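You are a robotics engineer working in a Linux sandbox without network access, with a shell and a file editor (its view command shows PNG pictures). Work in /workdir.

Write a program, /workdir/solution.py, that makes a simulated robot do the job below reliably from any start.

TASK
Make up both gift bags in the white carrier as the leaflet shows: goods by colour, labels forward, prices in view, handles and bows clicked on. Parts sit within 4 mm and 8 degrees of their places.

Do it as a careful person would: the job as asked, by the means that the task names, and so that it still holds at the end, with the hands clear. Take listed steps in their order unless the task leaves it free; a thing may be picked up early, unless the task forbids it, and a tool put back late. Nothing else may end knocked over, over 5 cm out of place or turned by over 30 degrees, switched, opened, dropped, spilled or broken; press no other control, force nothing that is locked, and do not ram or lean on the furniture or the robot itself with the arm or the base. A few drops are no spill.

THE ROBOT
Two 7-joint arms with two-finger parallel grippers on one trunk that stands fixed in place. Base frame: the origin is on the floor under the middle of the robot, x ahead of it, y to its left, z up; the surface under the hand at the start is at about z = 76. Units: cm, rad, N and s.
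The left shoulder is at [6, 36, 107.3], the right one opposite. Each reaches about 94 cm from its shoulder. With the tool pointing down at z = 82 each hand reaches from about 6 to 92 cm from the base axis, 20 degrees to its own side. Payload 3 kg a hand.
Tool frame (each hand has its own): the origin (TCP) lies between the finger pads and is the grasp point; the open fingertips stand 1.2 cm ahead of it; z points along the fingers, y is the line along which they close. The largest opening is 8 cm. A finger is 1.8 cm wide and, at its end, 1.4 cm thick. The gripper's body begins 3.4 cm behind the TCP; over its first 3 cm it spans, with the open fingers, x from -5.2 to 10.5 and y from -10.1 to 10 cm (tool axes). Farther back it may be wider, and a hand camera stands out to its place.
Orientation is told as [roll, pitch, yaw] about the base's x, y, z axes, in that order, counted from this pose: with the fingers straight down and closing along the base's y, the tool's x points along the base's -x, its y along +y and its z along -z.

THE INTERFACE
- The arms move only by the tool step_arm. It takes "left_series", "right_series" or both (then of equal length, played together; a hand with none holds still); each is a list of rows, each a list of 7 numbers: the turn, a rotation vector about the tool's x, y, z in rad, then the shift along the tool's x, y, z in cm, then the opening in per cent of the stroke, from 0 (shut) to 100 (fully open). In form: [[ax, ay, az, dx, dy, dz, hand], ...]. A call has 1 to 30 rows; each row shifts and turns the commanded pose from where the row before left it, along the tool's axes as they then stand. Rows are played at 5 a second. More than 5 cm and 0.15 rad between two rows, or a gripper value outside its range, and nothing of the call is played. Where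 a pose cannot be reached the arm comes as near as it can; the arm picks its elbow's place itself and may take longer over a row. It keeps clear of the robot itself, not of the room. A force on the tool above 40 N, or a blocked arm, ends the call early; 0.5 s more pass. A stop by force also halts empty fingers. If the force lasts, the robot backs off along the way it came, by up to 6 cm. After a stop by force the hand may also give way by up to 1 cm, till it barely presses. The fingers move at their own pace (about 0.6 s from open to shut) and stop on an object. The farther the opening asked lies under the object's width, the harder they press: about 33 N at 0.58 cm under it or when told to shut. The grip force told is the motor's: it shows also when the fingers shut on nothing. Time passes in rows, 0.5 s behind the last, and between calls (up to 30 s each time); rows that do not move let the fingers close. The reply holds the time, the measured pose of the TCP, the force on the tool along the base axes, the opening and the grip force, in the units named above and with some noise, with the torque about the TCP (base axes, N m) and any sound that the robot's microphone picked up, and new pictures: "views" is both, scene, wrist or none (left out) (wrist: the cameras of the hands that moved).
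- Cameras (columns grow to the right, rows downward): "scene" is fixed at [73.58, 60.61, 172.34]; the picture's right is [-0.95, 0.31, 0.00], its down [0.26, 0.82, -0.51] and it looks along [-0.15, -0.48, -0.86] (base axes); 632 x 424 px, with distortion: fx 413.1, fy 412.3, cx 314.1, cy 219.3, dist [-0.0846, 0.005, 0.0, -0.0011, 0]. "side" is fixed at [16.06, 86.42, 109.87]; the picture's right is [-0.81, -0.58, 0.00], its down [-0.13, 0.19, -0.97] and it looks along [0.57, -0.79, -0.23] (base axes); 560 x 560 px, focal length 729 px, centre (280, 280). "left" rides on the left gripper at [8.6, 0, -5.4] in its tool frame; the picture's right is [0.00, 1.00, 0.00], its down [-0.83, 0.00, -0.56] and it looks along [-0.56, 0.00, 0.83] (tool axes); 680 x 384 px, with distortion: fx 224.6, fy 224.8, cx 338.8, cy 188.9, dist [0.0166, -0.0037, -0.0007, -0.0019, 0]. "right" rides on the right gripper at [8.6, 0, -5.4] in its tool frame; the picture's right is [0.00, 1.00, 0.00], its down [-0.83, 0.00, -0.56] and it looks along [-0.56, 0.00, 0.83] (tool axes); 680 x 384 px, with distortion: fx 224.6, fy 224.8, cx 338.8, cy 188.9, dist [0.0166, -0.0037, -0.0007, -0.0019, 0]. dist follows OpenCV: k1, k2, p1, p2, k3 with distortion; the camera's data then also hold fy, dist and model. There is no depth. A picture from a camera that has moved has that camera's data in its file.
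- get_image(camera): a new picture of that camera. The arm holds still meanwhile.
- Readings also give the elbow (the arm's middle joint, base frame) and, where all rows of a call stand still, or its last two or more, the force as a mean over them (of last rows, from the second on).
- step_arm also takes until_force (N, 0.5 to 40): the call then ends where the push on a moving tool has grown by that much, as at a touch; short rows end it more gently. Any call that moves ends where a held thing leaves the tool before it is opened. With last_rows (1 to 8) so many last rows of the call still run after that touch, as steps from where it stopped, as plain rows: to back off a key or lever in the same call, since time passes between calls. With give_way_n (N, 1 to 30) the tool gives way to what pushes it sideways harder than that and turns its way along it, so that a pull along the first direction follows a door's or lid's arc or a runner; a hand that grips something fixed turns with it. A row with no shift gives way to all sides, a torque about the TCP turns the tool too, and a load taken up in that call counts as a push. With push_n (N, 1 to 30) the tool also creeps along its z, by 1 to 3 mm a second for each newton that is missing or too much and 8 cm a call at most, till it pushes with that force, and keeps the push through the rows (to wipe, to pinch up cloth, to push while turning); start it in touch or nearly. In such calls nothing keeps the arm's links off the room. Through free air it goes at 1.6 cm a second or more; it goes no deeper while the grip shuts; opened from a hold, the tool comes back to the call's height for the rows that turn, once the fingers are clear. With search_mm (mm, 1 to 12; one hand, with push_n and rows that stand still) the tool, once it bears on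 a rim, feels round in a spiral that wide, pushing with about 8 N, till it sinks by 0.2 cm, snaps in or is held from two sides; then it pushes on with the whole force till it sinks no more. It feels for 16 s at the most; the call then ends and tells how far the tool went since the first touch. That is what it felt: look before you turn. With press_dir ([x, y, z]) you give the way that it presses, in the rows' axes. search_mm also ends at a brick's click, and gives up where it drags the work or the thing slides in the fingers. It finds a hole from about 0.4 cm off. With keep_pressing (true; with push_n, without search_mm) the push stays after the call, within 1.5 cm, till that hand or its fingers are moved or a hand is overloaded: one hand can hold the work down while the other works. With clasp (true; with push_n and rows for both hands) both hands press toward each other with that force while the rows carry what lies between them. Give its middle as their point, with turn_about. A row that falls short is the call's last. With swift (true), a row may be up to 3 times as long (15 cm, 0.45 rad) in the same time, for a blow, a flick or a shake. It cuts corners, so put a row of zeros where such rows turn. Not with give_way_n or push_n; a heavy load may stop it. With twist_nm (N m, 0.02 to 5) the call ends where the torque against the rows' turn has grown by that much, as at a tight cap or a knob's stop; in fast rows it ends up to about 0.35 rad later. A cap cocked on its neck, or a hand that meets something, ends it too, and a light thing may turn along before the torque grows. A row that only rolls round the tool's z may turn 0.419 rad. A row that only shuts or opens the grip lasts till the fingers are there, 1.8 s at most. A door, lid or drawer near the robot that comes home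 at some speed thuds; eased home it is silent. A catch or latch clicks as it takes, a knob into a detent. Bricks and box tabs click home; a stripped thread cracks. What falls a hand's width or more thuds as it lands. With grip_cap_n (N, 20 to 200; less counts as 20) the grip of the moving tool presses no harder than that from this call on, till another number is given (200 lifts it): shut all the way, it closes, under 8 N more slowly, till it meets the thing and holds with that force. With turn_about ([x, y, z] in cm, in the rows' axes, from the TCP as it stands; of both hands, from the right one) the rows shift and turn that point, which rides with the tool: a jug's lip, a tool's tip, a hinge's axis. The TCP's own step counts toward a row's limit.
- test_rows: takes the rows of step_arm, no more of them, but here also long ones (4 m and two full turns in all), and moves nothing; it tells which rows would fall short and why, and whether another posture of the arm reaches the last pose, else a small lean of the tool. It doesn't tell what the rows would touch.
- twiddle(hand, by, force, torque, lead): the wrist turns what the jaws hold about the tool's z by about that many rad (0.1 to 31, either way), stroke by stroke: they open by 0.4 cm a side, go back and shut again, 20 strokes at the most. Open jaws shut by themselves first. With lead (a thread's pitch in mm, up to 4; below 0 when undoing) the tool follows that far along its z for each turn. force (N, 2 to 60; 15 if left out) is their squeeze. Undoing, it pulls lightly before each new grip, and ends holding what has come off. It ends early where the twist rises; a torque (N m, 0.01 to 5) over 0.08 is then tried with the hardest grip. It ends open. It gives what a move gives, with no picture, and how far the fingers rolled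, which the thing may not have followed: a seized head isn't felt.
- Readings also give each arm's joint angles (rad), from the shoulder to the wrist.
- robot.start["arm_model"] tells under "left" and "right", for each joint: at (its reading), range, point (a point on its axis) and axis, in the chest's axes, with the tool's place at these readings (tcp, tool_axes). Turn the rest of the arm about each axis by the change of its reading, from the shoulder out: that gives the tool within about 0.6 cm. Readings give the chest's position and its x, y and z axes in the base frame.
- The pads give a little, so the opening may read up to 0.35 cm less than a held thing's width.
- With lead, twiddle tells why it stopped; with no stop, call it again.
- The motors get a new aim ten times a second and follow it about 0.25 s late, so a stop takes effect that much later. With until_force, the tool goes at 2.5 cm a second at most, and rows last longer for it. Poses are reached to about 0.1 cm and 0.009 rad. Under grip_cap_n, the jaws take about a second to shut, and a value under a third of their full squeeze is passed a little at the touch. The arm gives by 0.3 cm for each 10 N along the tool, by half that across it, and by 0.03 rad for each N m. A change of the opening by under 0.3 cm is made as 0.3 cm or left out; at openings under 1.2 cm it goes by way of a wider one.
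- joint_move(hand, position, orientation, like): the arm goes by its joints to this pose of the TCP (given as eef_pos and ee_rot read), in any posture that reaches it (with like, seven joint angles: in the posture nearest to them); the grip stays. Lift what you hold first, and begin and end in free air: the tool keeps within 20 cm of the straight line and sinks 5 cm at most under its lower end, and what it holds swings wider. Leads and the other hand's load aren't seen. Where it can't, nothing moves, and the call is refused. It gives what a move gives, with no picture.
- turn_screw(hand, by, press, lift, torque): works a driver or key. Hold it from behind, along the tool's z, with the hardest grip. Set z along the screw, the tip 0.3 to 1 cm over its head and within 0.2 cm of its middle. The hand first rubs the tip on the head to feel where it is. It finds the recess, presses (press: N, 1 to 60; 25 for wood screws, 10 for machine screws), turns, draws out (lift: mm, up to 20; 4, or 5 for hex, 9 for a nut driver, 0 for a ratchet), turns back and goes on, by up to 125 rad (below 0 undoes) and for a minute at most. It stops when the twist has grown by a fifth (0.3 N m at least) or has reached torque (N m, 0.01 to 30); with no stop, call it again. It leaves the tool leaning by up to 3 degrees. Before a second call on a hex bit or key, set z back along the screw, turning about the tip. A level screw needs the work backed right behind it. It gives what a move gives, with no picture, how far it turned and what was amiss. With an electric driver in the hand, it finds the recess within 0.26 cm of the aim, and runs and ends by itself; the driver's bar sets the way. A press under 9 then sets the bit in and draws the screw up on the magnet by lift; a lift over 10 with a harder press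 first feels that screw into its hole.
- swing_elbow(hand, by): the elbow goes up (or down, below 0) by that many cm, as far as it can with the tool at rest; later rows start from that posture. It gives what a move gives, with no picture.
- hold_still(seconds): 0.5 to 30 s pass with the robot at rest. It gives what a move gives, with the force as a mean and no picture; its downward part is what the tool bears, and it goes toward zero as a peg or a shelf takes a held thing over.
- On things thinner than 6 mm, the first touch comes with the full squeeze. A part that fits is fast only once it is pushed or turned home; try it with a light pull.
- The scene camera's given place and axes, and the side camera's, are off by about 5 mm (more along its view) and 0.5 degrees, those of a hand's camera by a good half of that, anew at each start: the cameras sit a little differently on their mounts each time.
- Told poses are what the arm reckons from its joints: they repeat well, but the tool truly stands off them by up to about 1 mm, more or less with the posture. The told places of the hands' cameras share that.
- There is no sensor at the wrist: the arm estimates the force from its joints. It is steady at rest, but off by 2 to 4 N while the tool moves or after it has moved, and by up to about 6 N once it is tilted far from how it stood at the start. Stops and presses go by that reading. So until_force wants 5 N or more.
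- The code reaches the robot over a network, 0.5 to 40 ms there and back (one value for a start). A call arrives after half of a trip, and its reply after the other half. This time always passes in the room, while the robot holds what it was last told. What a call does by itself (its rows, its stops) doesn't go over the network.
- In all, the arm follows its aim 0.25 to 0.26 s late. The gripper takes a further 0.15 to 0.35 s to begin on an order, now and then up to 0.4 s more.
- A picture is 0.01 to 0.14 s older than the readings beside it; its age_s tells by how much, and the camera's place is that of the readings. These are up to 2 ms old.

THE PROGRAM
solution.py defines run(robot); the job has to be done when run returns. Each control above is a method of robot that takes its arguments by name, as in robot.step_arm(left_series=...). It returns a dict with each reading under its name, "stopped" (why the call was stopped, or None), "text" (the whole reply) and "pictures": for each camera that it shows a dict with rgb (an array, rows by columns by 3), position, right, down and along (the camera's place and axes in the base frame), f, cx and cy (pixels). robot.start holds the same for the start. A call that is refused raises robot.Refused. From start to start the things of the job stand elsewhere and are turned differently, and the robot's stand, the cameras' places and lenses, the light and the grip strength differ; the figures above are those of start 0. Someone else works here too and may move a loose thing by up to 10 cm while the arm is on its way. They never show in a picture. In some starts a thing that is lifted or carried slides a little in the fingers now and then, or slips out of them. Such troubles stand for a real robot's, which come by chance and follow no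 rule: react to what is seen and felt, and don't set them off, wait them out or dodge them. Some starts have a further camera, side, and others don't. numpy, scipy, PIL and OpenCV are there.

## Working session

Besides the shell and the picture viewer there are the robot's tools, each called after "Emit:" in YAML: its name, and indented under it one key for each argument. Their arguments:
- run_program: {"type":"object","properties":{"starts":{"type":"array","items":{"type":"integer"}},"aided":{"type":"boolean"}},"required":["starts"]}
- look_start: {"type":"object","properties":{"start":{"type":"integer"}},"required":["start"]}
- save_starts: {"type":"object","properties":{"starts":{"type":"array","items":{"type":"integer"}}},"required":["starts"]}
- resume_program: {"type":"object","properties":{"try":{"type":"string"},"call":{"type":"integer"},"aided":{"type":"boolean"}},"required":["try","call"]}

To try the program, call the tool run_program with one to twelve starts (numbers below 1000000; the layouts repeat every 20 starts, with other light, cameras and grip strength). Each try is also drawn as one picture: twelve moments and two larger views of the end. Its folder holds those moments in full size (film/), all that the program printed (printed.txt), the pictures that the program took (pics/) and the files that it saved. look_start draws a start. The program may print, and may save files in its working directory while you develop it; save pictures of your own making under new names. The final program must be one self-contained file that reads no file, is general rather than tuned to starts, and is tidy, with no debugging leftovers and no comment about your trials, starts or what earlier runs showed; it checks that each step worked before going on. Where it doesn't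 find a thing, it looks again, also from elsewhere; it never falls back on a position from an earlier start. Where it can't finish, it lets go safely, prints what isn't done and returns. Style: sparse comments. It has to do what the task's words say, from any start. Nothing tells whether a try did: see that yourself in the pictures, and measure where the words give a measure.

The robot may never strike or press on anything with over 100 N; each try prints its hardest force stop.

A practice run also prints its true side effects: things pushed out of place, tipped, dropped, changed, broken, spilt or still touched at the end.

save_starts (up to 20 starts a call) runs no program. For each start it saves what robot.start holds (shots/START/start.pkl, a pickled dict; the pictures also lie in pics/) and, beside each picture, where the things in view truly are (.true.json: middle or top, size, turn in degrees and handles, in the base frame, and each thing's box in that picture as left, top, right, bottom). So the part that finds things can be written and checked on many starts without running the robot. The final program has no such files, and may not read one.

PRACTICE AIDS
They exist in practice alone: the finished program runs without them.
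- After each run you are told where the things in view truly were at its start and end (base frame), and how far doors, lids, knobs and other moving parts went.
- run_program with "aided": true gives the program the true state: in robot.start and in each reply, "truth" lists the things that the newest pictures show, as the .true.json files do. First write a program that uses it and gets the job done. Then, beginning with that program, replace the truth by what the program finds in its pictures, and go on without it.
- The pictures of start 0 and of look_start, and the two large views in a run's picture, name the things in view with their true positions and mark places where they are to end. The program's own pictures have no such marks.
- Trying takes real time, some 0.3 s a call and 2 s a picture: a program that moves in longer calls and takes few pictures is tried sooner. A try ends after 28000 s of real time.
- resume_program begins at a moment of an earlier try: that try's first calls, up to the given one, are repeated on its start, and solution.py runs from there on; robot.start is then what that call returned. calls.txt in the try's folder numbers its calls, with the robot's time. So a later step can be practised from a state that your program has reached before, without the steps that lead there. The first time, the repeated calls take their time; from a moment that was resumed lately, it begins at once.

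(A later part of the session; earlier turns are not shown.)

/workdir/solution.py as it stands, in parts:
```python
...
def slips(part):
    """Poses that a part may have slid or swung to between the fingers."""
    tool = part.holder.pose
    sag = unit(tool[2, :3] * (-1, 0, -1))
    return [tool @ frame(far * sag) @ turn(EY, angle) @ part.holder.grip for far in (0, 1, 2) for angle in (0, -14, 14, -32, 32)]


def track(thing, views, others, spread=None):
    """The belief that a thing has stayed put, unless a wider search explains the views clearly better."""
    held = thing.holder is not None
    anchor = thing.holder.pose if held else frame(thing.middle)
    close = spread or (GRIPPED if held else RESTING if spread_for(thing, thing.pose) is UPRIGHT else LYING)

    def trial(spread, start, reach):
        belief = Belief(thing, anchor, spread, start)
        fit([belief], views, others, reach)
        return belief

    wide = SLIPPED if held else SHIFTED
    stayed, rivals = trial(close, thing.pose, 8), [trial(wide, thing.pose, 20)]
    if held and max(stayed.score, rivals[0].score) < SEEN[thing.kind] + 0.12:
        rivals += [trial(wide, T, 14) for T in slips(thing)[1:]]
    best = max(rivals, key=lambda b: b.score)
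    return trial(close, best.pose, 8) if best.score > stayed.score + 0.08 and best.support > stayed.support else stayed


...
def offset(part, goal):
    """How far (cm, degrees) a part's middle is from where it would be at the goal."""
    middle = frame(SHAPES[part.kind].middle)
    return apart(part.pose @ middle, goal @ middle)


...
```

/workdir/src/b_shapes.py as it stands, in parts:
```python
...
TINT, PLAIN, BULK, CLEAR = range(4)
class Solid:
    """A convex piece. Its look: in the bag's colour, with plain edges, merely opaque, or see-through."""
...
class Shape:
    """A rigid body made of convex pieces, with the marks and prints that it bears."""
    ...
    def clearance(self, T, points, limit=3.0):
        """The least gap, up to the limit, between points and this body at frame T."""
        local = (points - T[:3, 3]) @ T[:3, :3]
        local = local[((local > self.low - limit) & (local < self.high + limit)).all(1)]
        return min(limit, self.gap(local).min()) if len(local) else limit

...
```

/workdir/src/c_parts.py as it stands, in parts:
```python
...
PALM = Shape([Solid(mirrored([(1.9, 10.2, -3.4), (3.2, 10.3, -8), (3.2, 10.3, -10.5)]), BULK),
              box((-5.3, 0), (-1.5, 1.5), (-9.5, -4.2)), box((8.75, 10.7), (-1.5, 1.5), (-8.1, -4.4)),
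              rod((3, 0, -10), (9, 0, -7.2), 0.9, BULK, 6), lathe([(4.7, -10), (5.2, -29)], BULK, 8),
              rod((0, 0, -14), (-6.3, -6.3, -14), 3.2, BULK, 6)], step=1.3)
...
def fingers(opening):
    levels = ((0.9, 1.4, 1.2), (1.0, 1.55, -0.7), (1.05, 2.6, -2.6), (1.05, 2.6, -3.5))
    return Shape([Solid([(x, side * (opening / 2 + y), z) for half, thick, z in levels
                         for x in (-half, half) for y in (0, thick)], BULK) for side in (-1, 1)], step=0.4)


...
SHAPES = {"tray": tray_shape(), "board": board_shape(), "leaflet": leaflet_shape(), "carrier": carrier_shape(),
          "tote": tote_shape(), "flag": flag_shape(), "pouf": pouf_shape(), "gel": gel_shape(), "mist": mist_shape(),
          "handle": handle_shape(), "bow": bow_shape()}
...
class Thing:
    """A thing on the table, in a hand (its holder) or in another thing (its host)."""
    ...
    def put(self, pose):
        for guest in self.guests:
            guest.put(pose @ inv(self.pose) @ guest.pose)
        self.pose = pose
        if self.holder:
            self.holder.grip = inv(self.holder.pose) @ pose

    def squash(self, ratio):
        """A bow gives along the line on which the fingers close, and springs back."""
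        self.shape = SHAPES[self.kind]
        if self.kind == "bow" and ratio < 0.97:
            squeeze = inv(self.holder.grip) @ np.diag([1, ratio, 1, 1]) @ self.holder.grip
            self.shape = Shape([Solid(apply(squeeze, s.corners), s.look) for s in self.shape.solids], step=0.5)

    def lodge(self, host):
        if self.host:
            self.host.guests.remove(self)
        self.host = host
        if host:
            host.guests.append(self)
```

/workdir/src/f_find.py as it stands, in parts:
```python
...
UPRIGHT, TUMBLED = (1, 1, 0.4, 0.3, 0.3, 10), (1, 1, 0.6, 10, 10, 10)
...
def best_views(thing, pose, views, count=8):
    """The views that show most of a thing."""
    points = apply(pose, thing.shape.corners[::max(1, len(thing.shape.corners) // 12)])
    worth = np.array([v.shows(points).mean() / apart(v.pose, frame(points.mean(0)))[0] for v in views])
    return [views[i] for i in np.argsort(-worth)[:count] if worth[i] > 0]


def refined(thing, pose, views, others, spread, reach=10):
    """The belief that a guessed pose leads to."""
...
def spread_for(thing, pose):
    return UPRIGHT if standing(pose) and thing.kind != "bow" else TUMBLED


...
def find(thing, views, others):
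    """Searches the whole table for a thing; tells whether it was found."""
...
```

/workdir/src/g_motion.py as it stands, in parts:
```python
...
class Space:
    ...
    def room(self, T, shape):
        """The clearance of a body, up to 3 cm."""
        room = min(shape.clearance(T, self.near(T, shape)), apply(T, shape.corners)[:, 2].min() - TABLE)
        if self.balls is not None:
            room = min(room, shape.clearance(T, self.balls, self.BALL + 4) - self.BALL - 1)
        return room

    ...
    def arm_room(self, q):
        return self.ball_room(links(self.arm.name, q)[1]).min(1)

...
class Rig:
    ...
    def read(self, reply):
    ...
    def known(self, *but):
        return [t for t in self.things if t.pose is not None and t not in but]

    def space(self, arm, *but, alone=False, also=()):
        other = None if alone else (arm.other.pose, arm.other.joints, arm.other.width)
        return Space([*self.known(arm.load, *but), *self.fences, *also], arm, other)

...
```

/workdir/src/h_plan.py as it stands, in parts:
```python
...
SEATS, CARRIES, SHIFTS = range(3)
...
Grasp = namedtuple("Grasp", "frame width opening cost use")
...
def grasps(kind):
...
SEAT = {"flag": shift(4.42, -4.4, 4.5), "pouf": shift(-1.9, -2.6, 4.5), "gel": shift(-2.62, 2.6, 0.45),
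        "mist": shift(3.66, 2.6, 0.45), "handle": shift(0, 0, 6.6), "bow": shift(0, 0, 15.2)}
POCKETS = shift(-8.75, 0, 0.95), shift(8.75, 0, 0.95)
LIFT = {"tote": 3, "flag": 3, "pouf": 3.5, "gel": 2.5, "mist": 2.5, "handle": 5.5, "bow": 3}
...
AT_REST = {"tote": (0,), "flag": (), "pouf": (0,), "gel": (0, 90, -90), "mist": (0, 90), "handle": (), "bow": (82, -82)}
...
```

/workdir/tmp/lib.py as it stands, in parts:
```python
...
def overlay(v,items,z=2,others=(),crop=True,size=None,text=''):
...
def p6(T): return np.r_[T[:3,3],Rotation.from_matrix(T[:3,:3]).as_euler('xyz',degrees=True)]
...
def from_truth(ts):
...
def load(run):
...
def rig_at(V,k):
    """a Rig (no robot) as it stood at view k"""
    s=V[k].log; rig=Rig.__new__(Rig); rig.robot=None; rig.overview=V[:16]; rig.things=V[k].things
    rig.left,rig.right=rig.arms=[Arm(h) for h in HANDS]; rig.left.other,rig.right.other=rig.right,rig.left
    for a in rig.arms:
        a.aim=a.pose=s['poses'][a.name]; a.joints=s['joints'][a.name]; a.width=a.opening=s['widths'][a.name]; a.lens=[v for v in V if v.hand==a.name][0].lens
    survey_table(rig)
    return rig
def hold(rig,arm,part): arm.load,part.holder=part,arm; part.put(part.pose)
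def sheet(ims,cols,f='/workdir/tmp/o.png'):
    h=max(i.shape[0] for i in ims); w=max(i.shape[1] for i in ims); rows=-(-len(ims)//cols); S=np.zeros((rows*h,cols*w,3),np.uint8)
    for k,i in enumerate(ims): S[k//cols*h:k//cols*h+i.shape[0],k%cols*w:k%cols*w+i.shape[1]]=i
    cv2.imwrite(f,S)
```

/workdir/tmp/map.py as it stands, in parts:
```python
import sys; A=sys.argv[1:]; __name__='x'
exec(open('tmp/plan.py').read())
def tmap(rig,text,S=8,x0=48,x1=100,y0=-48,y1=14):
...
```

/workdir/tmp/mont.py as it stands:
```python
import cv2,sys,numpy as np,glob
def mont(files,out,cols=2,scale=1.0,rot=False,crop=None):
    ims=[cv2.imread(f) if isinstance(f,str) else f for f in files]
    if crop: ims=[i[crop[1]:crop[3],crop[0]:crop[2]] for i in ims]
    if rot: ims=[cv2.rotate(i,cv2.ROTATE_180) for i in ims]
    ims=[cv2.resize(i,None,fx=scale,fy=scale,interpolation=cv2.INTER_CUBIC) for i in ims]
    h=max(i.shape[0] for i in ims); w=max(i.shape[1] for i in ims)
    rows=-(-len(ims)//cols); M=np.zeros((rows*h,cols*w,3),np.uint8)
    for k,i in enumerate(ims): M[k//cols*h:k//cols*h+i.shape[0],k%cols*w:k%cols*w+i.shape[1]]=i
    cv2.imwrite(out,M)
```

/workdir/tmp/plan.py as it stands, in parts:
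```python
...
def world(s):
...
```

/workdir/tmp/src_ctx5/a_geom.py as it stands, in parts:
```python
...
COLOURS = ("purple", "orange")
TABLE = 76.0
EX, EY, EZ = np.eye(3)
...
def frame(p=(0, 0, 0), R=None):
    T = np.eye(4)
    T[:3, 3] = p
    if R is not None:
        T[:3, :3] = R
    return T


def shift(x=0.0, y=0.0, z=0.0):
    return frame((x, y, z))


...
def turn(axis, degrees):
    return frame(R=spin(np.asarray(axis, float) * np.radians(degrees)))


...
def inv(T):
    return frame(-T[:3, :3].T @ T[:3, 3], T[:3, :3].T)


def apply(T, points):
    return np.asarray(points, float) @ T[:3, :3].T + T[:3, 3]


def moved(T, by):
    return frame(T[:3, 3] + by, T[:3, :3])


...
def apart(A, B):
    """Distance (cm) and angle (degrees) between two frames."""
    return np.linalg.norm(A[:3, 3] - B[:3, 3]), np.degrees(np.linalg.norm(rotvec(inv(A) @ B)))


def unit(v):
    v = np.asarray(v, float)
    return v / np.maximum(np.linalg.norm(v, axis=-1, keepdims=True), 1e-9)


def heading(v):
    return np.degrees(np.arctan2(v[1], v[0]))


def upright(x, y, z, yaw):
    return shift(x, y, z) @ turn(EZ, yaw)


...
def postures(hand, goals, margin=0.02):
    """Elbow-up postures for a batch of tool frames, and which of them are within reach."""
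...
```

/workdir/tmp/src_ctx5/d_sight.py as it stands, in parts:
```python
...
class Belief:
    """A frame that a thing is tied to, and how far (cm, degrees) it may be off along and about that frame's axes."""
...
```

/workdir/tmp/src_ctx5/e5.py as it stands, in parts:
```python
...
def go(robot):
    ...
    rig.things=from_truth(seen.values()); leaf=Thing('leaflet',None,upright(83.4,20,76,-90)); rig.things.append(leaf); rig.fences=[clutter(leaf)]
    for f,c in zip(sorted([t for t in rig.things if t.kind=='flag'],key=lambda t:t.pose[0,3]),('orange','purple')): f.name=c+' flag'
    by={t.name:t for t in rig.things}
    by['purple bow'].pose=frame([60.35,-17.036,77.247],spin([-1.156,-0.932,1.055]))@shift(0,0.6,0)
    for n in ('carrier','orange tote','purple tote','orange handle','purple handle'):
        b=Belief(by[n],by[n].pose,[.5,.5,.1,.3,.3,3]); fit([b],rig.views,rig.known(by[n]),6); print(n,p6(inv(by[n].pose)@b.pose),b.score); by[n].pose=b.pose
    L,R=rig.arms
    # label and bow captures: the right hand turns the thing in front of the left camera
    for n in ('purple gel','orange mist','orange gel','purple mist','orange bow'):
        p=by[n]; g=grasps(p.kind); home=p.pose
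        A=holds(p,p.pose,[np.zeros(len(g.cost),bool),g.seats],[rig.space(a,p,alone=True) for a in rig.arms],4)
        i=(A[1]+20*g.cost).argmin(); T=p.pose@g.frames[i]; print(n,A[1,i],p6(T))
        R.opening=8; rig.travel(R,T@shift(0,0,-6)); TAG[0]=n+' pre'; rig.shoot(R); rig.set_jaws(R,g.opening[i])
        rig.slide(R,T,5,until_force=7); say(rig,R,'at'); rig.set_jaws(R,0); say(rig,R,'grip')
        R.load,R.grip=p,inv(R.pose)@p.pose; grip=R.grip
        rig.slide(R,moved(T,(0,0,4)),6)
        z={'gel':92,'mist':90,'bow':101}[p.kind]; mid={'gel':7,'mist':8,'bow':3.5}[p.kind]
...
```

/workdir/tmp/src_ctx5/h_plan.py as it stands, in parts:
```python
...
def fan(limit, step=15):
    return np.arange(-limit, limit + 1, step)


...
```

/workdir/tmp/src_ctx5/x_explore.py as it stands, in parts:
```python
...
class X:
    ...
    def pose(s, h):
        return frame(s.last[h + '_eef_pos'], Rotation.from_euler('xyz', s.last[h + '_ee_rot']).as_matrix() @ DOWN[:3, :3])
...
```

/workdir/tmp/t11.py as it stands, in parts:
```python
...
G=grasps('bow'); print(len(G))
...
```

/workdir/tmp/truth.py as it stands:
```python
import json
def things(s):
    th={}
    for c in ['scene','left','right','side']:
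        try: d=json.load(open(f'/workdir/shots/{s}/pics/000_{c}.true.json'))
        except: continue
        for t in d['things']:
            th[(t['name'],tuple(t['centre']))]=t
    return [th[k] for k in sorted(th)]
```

```bash
cd /workdir && export OMP_NUM_THREADS=1 OPENBLAS_NUM_THREADS=1
cat > tmp/why.py <<'E'
import sys; A=sys.argv[1:]; __name__='x'
exec(open('tmp/plan.py').read())
def why(rig,p,pose,rise,G,top=6):
    for arm in rig.arms:
        sp=rig.space(arm,p,alone=True); R=[]; T=pose@np.array([g.frame for g in G]); idx=np.nonzero(T[:,2,2]<.3)[0]
        sol=[postures(arm.name,X,.08) for X in (T[idx],shift(0,0,rise)@T[idx],T[idx]@shift(0,0,-6))]; ok=np.all([o for q,o in sol],0); ar=np.min([sp.arm_room(q) for q,o in sol],0)
        print(arm.name,'reachable',ok.sum(),'of',len(idx))
        for i,a in zip(idx[ok],ar[ok]):
            g,U=G[i],T[i]; F=fingers(round(g.opening,1))
            tips=min(sp.room(U@shift(0,0,-d),F) for d in (0,2)); palm=min(sp.room(W,PALM) for W in (U,U@shift(0,0,-6),moved(U,(0,0,rise))))
            R.append((min(tips-.12,palm-.5,a-.5),i,tips,palm,a))
        for _,i,tips,palm,a in sorted(R)[::-1][:top]:
            g,U=G[i],T[i]; who=lambda sh:min(rig.known(p)+rig.fences,key=lambda t:min(sh.clearance(W,apply(t.pose,t.shape.skin)) for W in (U,U@shift(0,0,-6)))).name
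            print('   #%d u%d w%.1f tips %.2f(%s) palm %.2f(%s) arm %.1f'%(i,g.use,g.width,tips,who(fingers(round(g.opening,1))),palm,who(PALM),a),'z',U[:3,2],'y',U[:3,1],U[:3,3])
# why.py 'orange bow' LAYOUT [early]
rig,by=world(int(A[1]))
for k in ('tote','flag','pouf','gel','mist','handle','bow'):
    for c in (('orange','purple') if k in('tote','flag','pouf') else COLOURS):
        if len(A)>2: break
        p=by[c+' '+k]
        if p.name==A[0]: A.append('x'); break
        p.pose=by['carrier'].pose@POCKETS[COLOURS.index(c)] if k=='tote' else by[c+(' handle' if k=='bow' else ' tote')].pose@SEAT[k]
p=by[A[0]]; print(p6(p.pose)); why(rig,p,p.pose,LIFT[p.kind],[g for g in grasps(p.kind) if g.use or p.kind!='mist'],4)
E
python tmp/why.py 'purple mist' 11 early > tmp/w1.txt & (python tmp/why.py 'orange bow' 5; python tmp/why.py 'orange bow' 5 early) > tmp/w2.txt; wait; cat tmp/w1.txt tmp/w2.txt
```

```text
[ 90.19 -13.05  78.39  90.21   0.   178.18]
left reachable 0 of 1067
right reachable 36 of 1067
   #111 u2 w4.5 tips 0.33(carrier) palm 0.61(leaflet) arm 0.5 z [ 0.49  0.24 -0.84] y [ 0.87 -0.03  0.5 ] [89.64 -5.94 79.7 ]
   #89 u2 w4.5 tips 0.33(carrier) palm 0.81(carrier) arm 0.3 z [ 0.49  0.24 -0.84] y [ 0.87 -0.03  0.5 ] [89.58 -7.94 79.71]
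   #19 u2 w4.5 tips 0.20(carrier) palm 0.17(carrier) arm 1.6 z [ 0.57 -0.02 -0.82] y [-0.82  0.02 -0.57] [89.44 -7.52 79.68]
   #20 u2 w4.5 tips 0.20(carrier) palm 0.17(carrier) arm 3.0 z [ 0.57 -0.02 -0.82] y [ 0.82 -0.02  0.57] [89.44 -7.52 79.68]
[ 67.25 -27.13  77.35  58.57  -4.34 177.51]
left reachable 10 of 2542
   #17 u0 w3.8 tips -0.85(orange tote) palm -3.20(orange tote) arm -1.4 z [ 0.43 -0.76 -0.49] y [-0.04  0.52 -0.85] [ 67.21 -22.53  80.18]
   #16 u0 w3.8 tips -0.85(orange tote) palm -3.20(orange tote) arm -1.4 z [ 0.43 -0.76 -0.49] y [ 0.04 -0.52  0.85] [ 67.21 -22.53  80.18]
   #15 u0 w3.8 tips -1.04(orange pouf) palm -4.04(orange pouf) arm -0.7 z [ 0.18 -0.83 -0.52] y [-0.04  0.52 -0.85] [ 67.44 -22.46  80.21]
   #14 u0 w3.8 tips -1.04(orange pouf) palm -4.04(orange pouf) arm -0.8 z [ 0.18 -0.83 -0.52] y [ 0.04 -0.52  0.85] [ 67.44 -22.46  80.21]
right reachable 2437 of 2542
   #2935 u2 w5.9 tips 0.12(carrier) palm 0.52(orange tote) arm 4.9 z [ 0.17  0.39 -0.91] y [-0.81  0.58  0.09] [ 65.99 -25.36  79.32]
   #2939 u2 w5.7 tips 0.12(carrier) palm 1.11(board) arm 13.5 z [ 0.17  0.39 -0.91] y [-0.81  0.58  0.09] [ 65.63 -25.89  79.03]
   #3120 u2 w5.3 tips 0.32(board) palm 0.48(orange tote) arm 14.5 z [ 0.09  0.21 -0.97] y [-0.9   0.43  0.  ] [ 65.6  -26.41  78.57]
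   #3109 u2 w5.0 tips 0.07(board) palm 0.71(board) arm 12.5 z [ 0.29  0.62 -0.73] y [ 0.9  -0.43 -0.  ] [ 65.48 -26.76  78.37]
[ 67.25 -27.13  77.35  58.57  -4.34 177.51]
left reachable 10 of 2542
   #15 u0 w3.8 tips -0.63(carrier) palm -2.81(carrier) arm 6.2 z [ 0.18 -0.83 -0.52] y [-0.04  0.52 -0.85] [ 67.44 -22.46  80.21]
   #14 u0 w3.8 tips -0.63(carrier) palm -2.81(carrier) arm 4.0 z [ 0.18 -0.83 -0.52] y [ 0.04 -0.52  0.85] [ 67.44 -22.46  80.21]
   #13 u0 w3.8 tips -0.65(carrier) palm -2.84(carrier) arm 4.0 z [-0.08 -0.85 -0.52] y [-0.04  0.52 -0.85] [ 67.67 -22.45  80.21]
   #12 u0 w3.8 tips -0.65(carrier) palm -2.84(carrier) arm 3.8 z [-0.08 -0.85 -0.52] y [ 0.04 -0.52  0.85] [ 67.67 -22.45  80.21]
right reachable 2437 of 2542
   #4574 u2 w5.0 tips 0.91(board) palm 1.07(orange mist) arm 1.2 z [ 0.38  0.14 -0.91] y [0.26 0.93 0.26] [ 64.47 -23.57  80.58]
   #4573 u2 w5.0 tips 0.91(board) palm 1.07(orange mist) arm 1.2 z [ 0.38  0.14 -0.91] y [-0.26 -0.93 -0.26] [ 64.47 -23.57  80.58]
   #4570 u2 w4.8 tips 0.65(board) palm 1.01(orange mist) arm 1.5 z [ 0.38  0.14 -0.91] y [0.26 0.93 0.26] [ 64.   -23.43  80.13]
   #4569 u2 w4.8 tips 0.65(board) palm 1.01(orange mist) arm 1.5 z [ 0.38  0.14 -0.91] y [-0.26 -0.93 -0.26] [ 64.   -23.43  80.13]
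```

```bash
cd /workdir && export OMP_NUM_THREADS=1 OPENBLAS_NUM_THREADS=1; cat > src/j_track.py <<'E'


# ---------------------------------------------------------------- keeping track of things

# How far (cm, degrees) a thing may be off, along and about the table's axes, or the tool's if it is held.
RESTING, LYING, SHIFTED = (0.25, 0.25, 0.1, 0.3, 0.3, 1.5), (0.25, 0.25, 0.2, 2, 2, 2), (1, 1, 0.1, 0.3, 0.3, 6)
GRIPPED, SLIPPED, RELEASED = (0.2, 0.1, 0.2, 1.2, 2, 2), (1, 0.2, 1, 3, 15, 6), (0.2, 0.2, 0.15, 2, 2, 2.5)
GLANCED, SPONGY = (0.12, 0.12, 0.05, 0.2, 0.2, 0.4), (0.3, 0.3, 0.3, 3, 3, 3)
# The least share of its edges that pictures bear out for a thing that is where it is thought to be.
SEEN = {"leaflet": 0.3, "carrier": 0.62, "tote": 0.42, "flag": 0.5, "pouf": 0.5, "gel": 0.33, "mist": 0.38,
        "handle": 0.42, "bow": 0.38}


def levelled(pose):
    return upright(*pose[:3, 3], heading(pose[:3, 0]))


def slips(part):
    """Poses that a part may have slid or swung to between the fingers."""
    tool = part.holder.pose
    sag = unit(tool[2, :3] * (-1, 0, -1))
    return [tool @ frame(far * sag) @ turn(EY, angle) @ part.holder.grip for far in (0, 1, 2) for angle in (0, -14, 14, -32, 32)]


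def track(thing, views, others, spread=None):
    """The belief that a thing has stayed put, unless a wider search explains the views clearly better."""
    held = thing.holder is not None
    anchor = thing.holder.pose if held else frame(thing.middle)
    if spread is None and held:
        spread = SPONGY if thing.kind == "bow" else GRIPPED
    elif spread is None:
        spread = RESTING if spread_for(thing, thing.pose) is UPRIGHT else LYING

    def trial(spread, start, reach):
        belief = Belief(thing, anchor, spread, start)
        fit([belief], views, others, reach)
        return belief

    wide = SLIPPED if held else SHIFTED
    stayed, rivals = trial(spread, thing.pose, 8), [trial(wide, thing.pose, 20)]
    if held and max(stayed.score, rivals[0].score) < SEEN[thing.kind] + 0.12:
        rivals += [trial(wide, T, 14) for T in slips(thing)[1:]]
    best = max(rivals, key=lambda b: b.score)
    return trial(spread, best.pose, 8) if best.score > stayed.score + 0.08 and best.support > stayed.support else stayed


def measure(things, views, others, spreads=None):
    """Updates things that the same views show, above all with respect to each other; returns those that are missed."""
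    beliefs = []
    for thing, spread in zip(things, spreads or [None] * len(things)):
        beliefs.append(track(thing, views, others + [t for t in things if t is not thing], spread))
    if len(beliefs) > 1:
        fit(beliefs, views, others, 5, 0.1)
    for belief in beliefs[::-1]:
        if belief.score >= SEEN[belief.thing.kind]:
            belief.thing.put(belief.pose)
    return [b.thing for b in beliefs if b.score < SEEN[b.thing.kind] and b.support / max(b.score, 0.01) > 20 or b.support < 5]


def sharpen(bow, handle, views, others):
    """Sets a held bow by its clip alone, since the ribbon is too vague to aim by."""
    solids = bow.shape.solids
    clip = Thing("bow", bow.colour, bow.pose, Shape(solids[:3] + [Solid(s.corners, BULK) for s in solids[3:]]))
    beliefs = [Belief(clip, bow.pose @ shift(0, 0, 1), (0.25, 0.25, 0.25, 2, 2, 2), bow.pose @ shift(0, y, 0)) for y in fan(0.3, 0.3)]
    for belief in beliefs:
        fit([belief], views, others + [handle], 8)
    best = max(beliefs, key=lambda b: b.score)
    if best.score > 0.45:
        bow.put(best.pose)


def offset(part, goal):
    """How far (cm, degrees) a part's middle is from where it would be at the goal."""
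    middle = frame(SHAPES[part.kind].middle)
    return apart(part.pose @ middle, goal @ middle)


def within(part, goal, far, wide):
    return np.less(offset(part, goal), (far, wide)).all()


def family(thing):
    return [thing] + [member for guest in thing.guests for member in family(guest)]


def audit(rig, views, wanted):
    """Checks on all that lies about, and searches for what has gone; tells whether the wanted thing is accounted for."""
    stands, moves, found = [t for t in rig.known() if t.kind in ("tray", "board")], [np.eye(4)], True
    for thing in rig.known(*stands):
        if thing is wanted or not (thing.holder or thing.host):
            before, others = thing.pose, rig.known(*family(thing))
            shown = best_views(thing, before, views)
            if shown and measure([thing], shown, others) and not find(thing, views, others):
                found &= thing is not wanted
            if not within(thing, before, 2, 180):
                thing.lodge(None)
                moves.append(levelled(thing.pose) @ inv(levelled(before)))
    for stand in stands:
        poses = [upright(*T[:2, 3], TABLE, heading(T[:3, 0])) for T in np.array(moves) @ stand.pose]
        stand.pose = max((refined(stand, T, views, rig.known(stand), SHIFTED) for T in poses), key=lambda b: b.score).pose
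    return found
E
cat > tmp/t1.py <<'E'
exec(open('tmp/lib.py').read())
def err(t,V,k):
    u=[x for x in from_truth(V[k].log['truth']) if x.name==t.name][0]; return 'err %s yaw %.1f tilt %.1f/%s'%(apply(t.pose,(0,0,3.5))-apply(u.pose,(0,0,3.5)),heading(t.pose[:3,0])-heading(u.pose[:3,0]),np.degrees(np.arccos(t.pose[2,2])),np.degrees(np.arccos(u.pose[2,2])).round())
V=load('runs/017_start40'); ims=[]
for ids in ([109,110,111],[112,113,114],[115,116,117]):
    rig=rig_at(V,ids[0]); by={t.name:t for t in rig.things}; p=by['purple bow']; h=by['purple handle']; hold(rig,rig.left,p); p.squash(rig.left.width/3.8)
    vs=[V[i] for i in ids]; oth=rig.known(p,h); print('before',err(p,V,ids[0])); print(measure([p,h],vs,oth),err(p,V,ids[0]))
    _fit=fit
    def fit(b,*a): r=_fit(b,*a); print('   %.2f n%d'%(b[0].score,b[0].support),p6(inv(p.pose)@b[0].pose)); return r
    sharpen(p,h,vs,oth); fit=_fit; print(err(p,V,ids[0]))
    ims+=[overlay(v,[(p.shape,p.pose)],3,size=330) for v in vs]
sheet(ims[:3]+ims[6:],3)
E
python tmp/t1.py
```

```text
before err [-0.36  0.42  0.31] yaw 3.2 tilt 0.8/3.0
[] err [-0.13  0.04 -0.02] yaw 0.4 tilt 2.8/3.0
   0.62 n48 [ 0.06  0.03 -0.04  0.7  -1.33  0.02]
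   0.52 n36 [ 0.04  0.08 -0.04  0.87  0.3  -2.72]
   0.60 n44 [ 0.04  0.12 -0.06  0.1   0.17 -5.54]
   0.41 n31 [ 0.07  0.39 -0.07 -1.84 -0.3  -3.18]
   0.46 n42 [ 0.06  0.98 -0.06 -0.18 -0.31  2.01]
   0.50 n45 [ 0.07  0.99 -0.06 -0.44 -0.37  2.08]
err [-0.15  0.06 -0.06] yaw 0.4 tilt 3.8/3.0
before err [-0.33  0.42  0.39] yaw 4.2 tilt 0.4/3.0
[] err [-0.15  0.04  0.08] yaw 1.2 tilt 1.9/3.0
   0.54 n33 [ 0.08  0.1  -0.02  2.49 -0.85  0.76]
   0.60 n43 [ 0.07  0.11 -0.04  2.31 -0.09 -1.02]
   0.57 n49 [ 0.11  0.27 -0.04  0.59 -1.51 -1.77]
   0.56 n50 [ 0.1   0.35 -0.07  1.12 -0.9   1.96]
   0.49 n44 [ 0.11  1.09 -0.01  0.95 -0.75  2.49]
   0.49 n45 [ 0.1   1.1  -0.02  1.54 -0.62  2.56]
err [-0.18 -0.02  0.03] yaw 0.2 tilt 4.2/3.0
before err [-0.28  0.08  0.1 ] yaw 3.9 tilt 0.3/3.0
[] err [-0.2  -0.    0.06] yaw -0.3 tilt 4.3/3.0
   0.59 n46 [-0.01 -0.01 -0.01  0.25 -0.67 -0.47]
   0.60 n48 [-0.02 -0.   -0.   -0.31 -0.18 -1.46]
   0.65 n47 [-0.03  0.06 -0.04 -1.83  0.18 -5.11]
   0.32 n28 [ 0.    0.52 -0.11 -0.99 -0.74 -3.44]
   0.47 n37 [-0.06  0.96 -0.03  0.66  0.13  1.82]
   0.46 n37 [-0.07  0.97 -0.03  1.49  0.2   2.64]
err [-0.03  0.01  0.03] yaw -5.4 tilt 2.7/3.0
```

View /workdir/tmp/o.png

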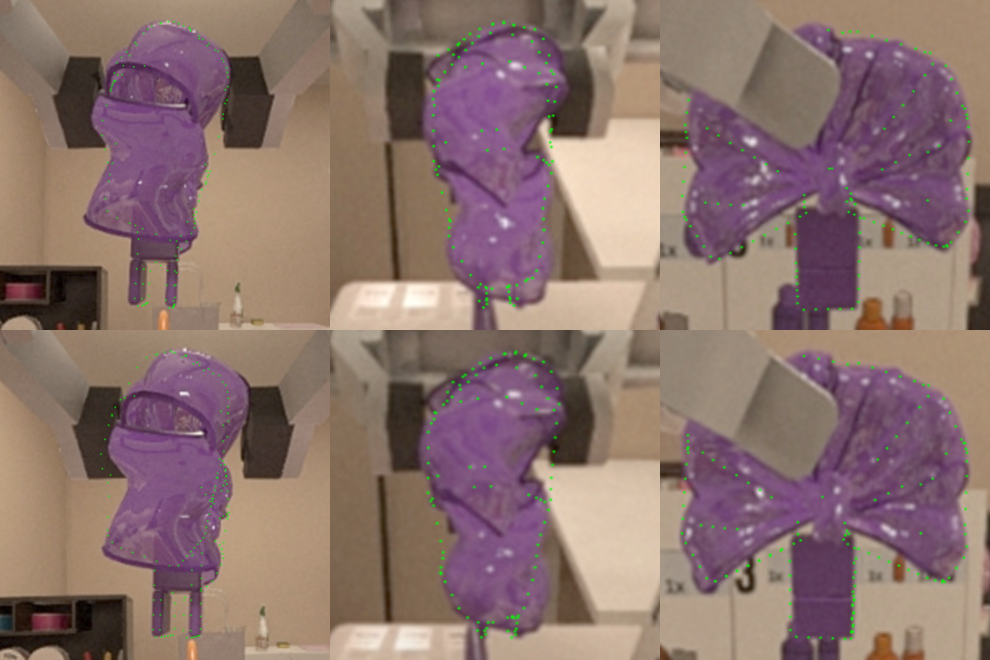

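```bash
cd /workdir && wc -l src/*.py && cat build.sh
```

```text
   141 src/a_geom.py
   200 src/b_shapes.py
    67 src/b_templates.py
   156 src/c_parts.py
   172 src/d_sight.py
    12 src/e1.py
    24 src/e2.py
    39 src/e3.py
    41 src/e4.py
    71 src/e5.py
     7 src/e6.py
    52 src/e_calib.py
   238 src/f_find.py
   258 src/g_motion.py
   292 src/h_plan.py
   132 src/i_look.py
   101 src/j_track.py
   218 src/k_work.py
    38 src/m_main.py
   101 src/x_dev.py
    92 src/x_explore.py
    42 src/xlib.py
  2494 total
#!/bin/bash
# build.sh -> final solution.py ; build.sh dev [FILE...] -> with dev helpers ; build.sh resume RUNDIR CALL [FILE...]
cd /workdir
if [ "$1" = dev ]; then shift; cat src/[a-m]_*.py src/x_dev.py "$@" > solution.py
elif [ "$1" = resume ]; then (cat src/[a-m]_*.py src/x_dev.py; echo "RESUME=('/workdir/runs/$2',$3)"; shift 3; cat /dev/null "$@") > solution.py
else cat src/[a-m]_*.py > solution.py; fi
python -c "import ast;ast.parse(open('/workdir/solution.py').read())" && wc -l solution.py
```

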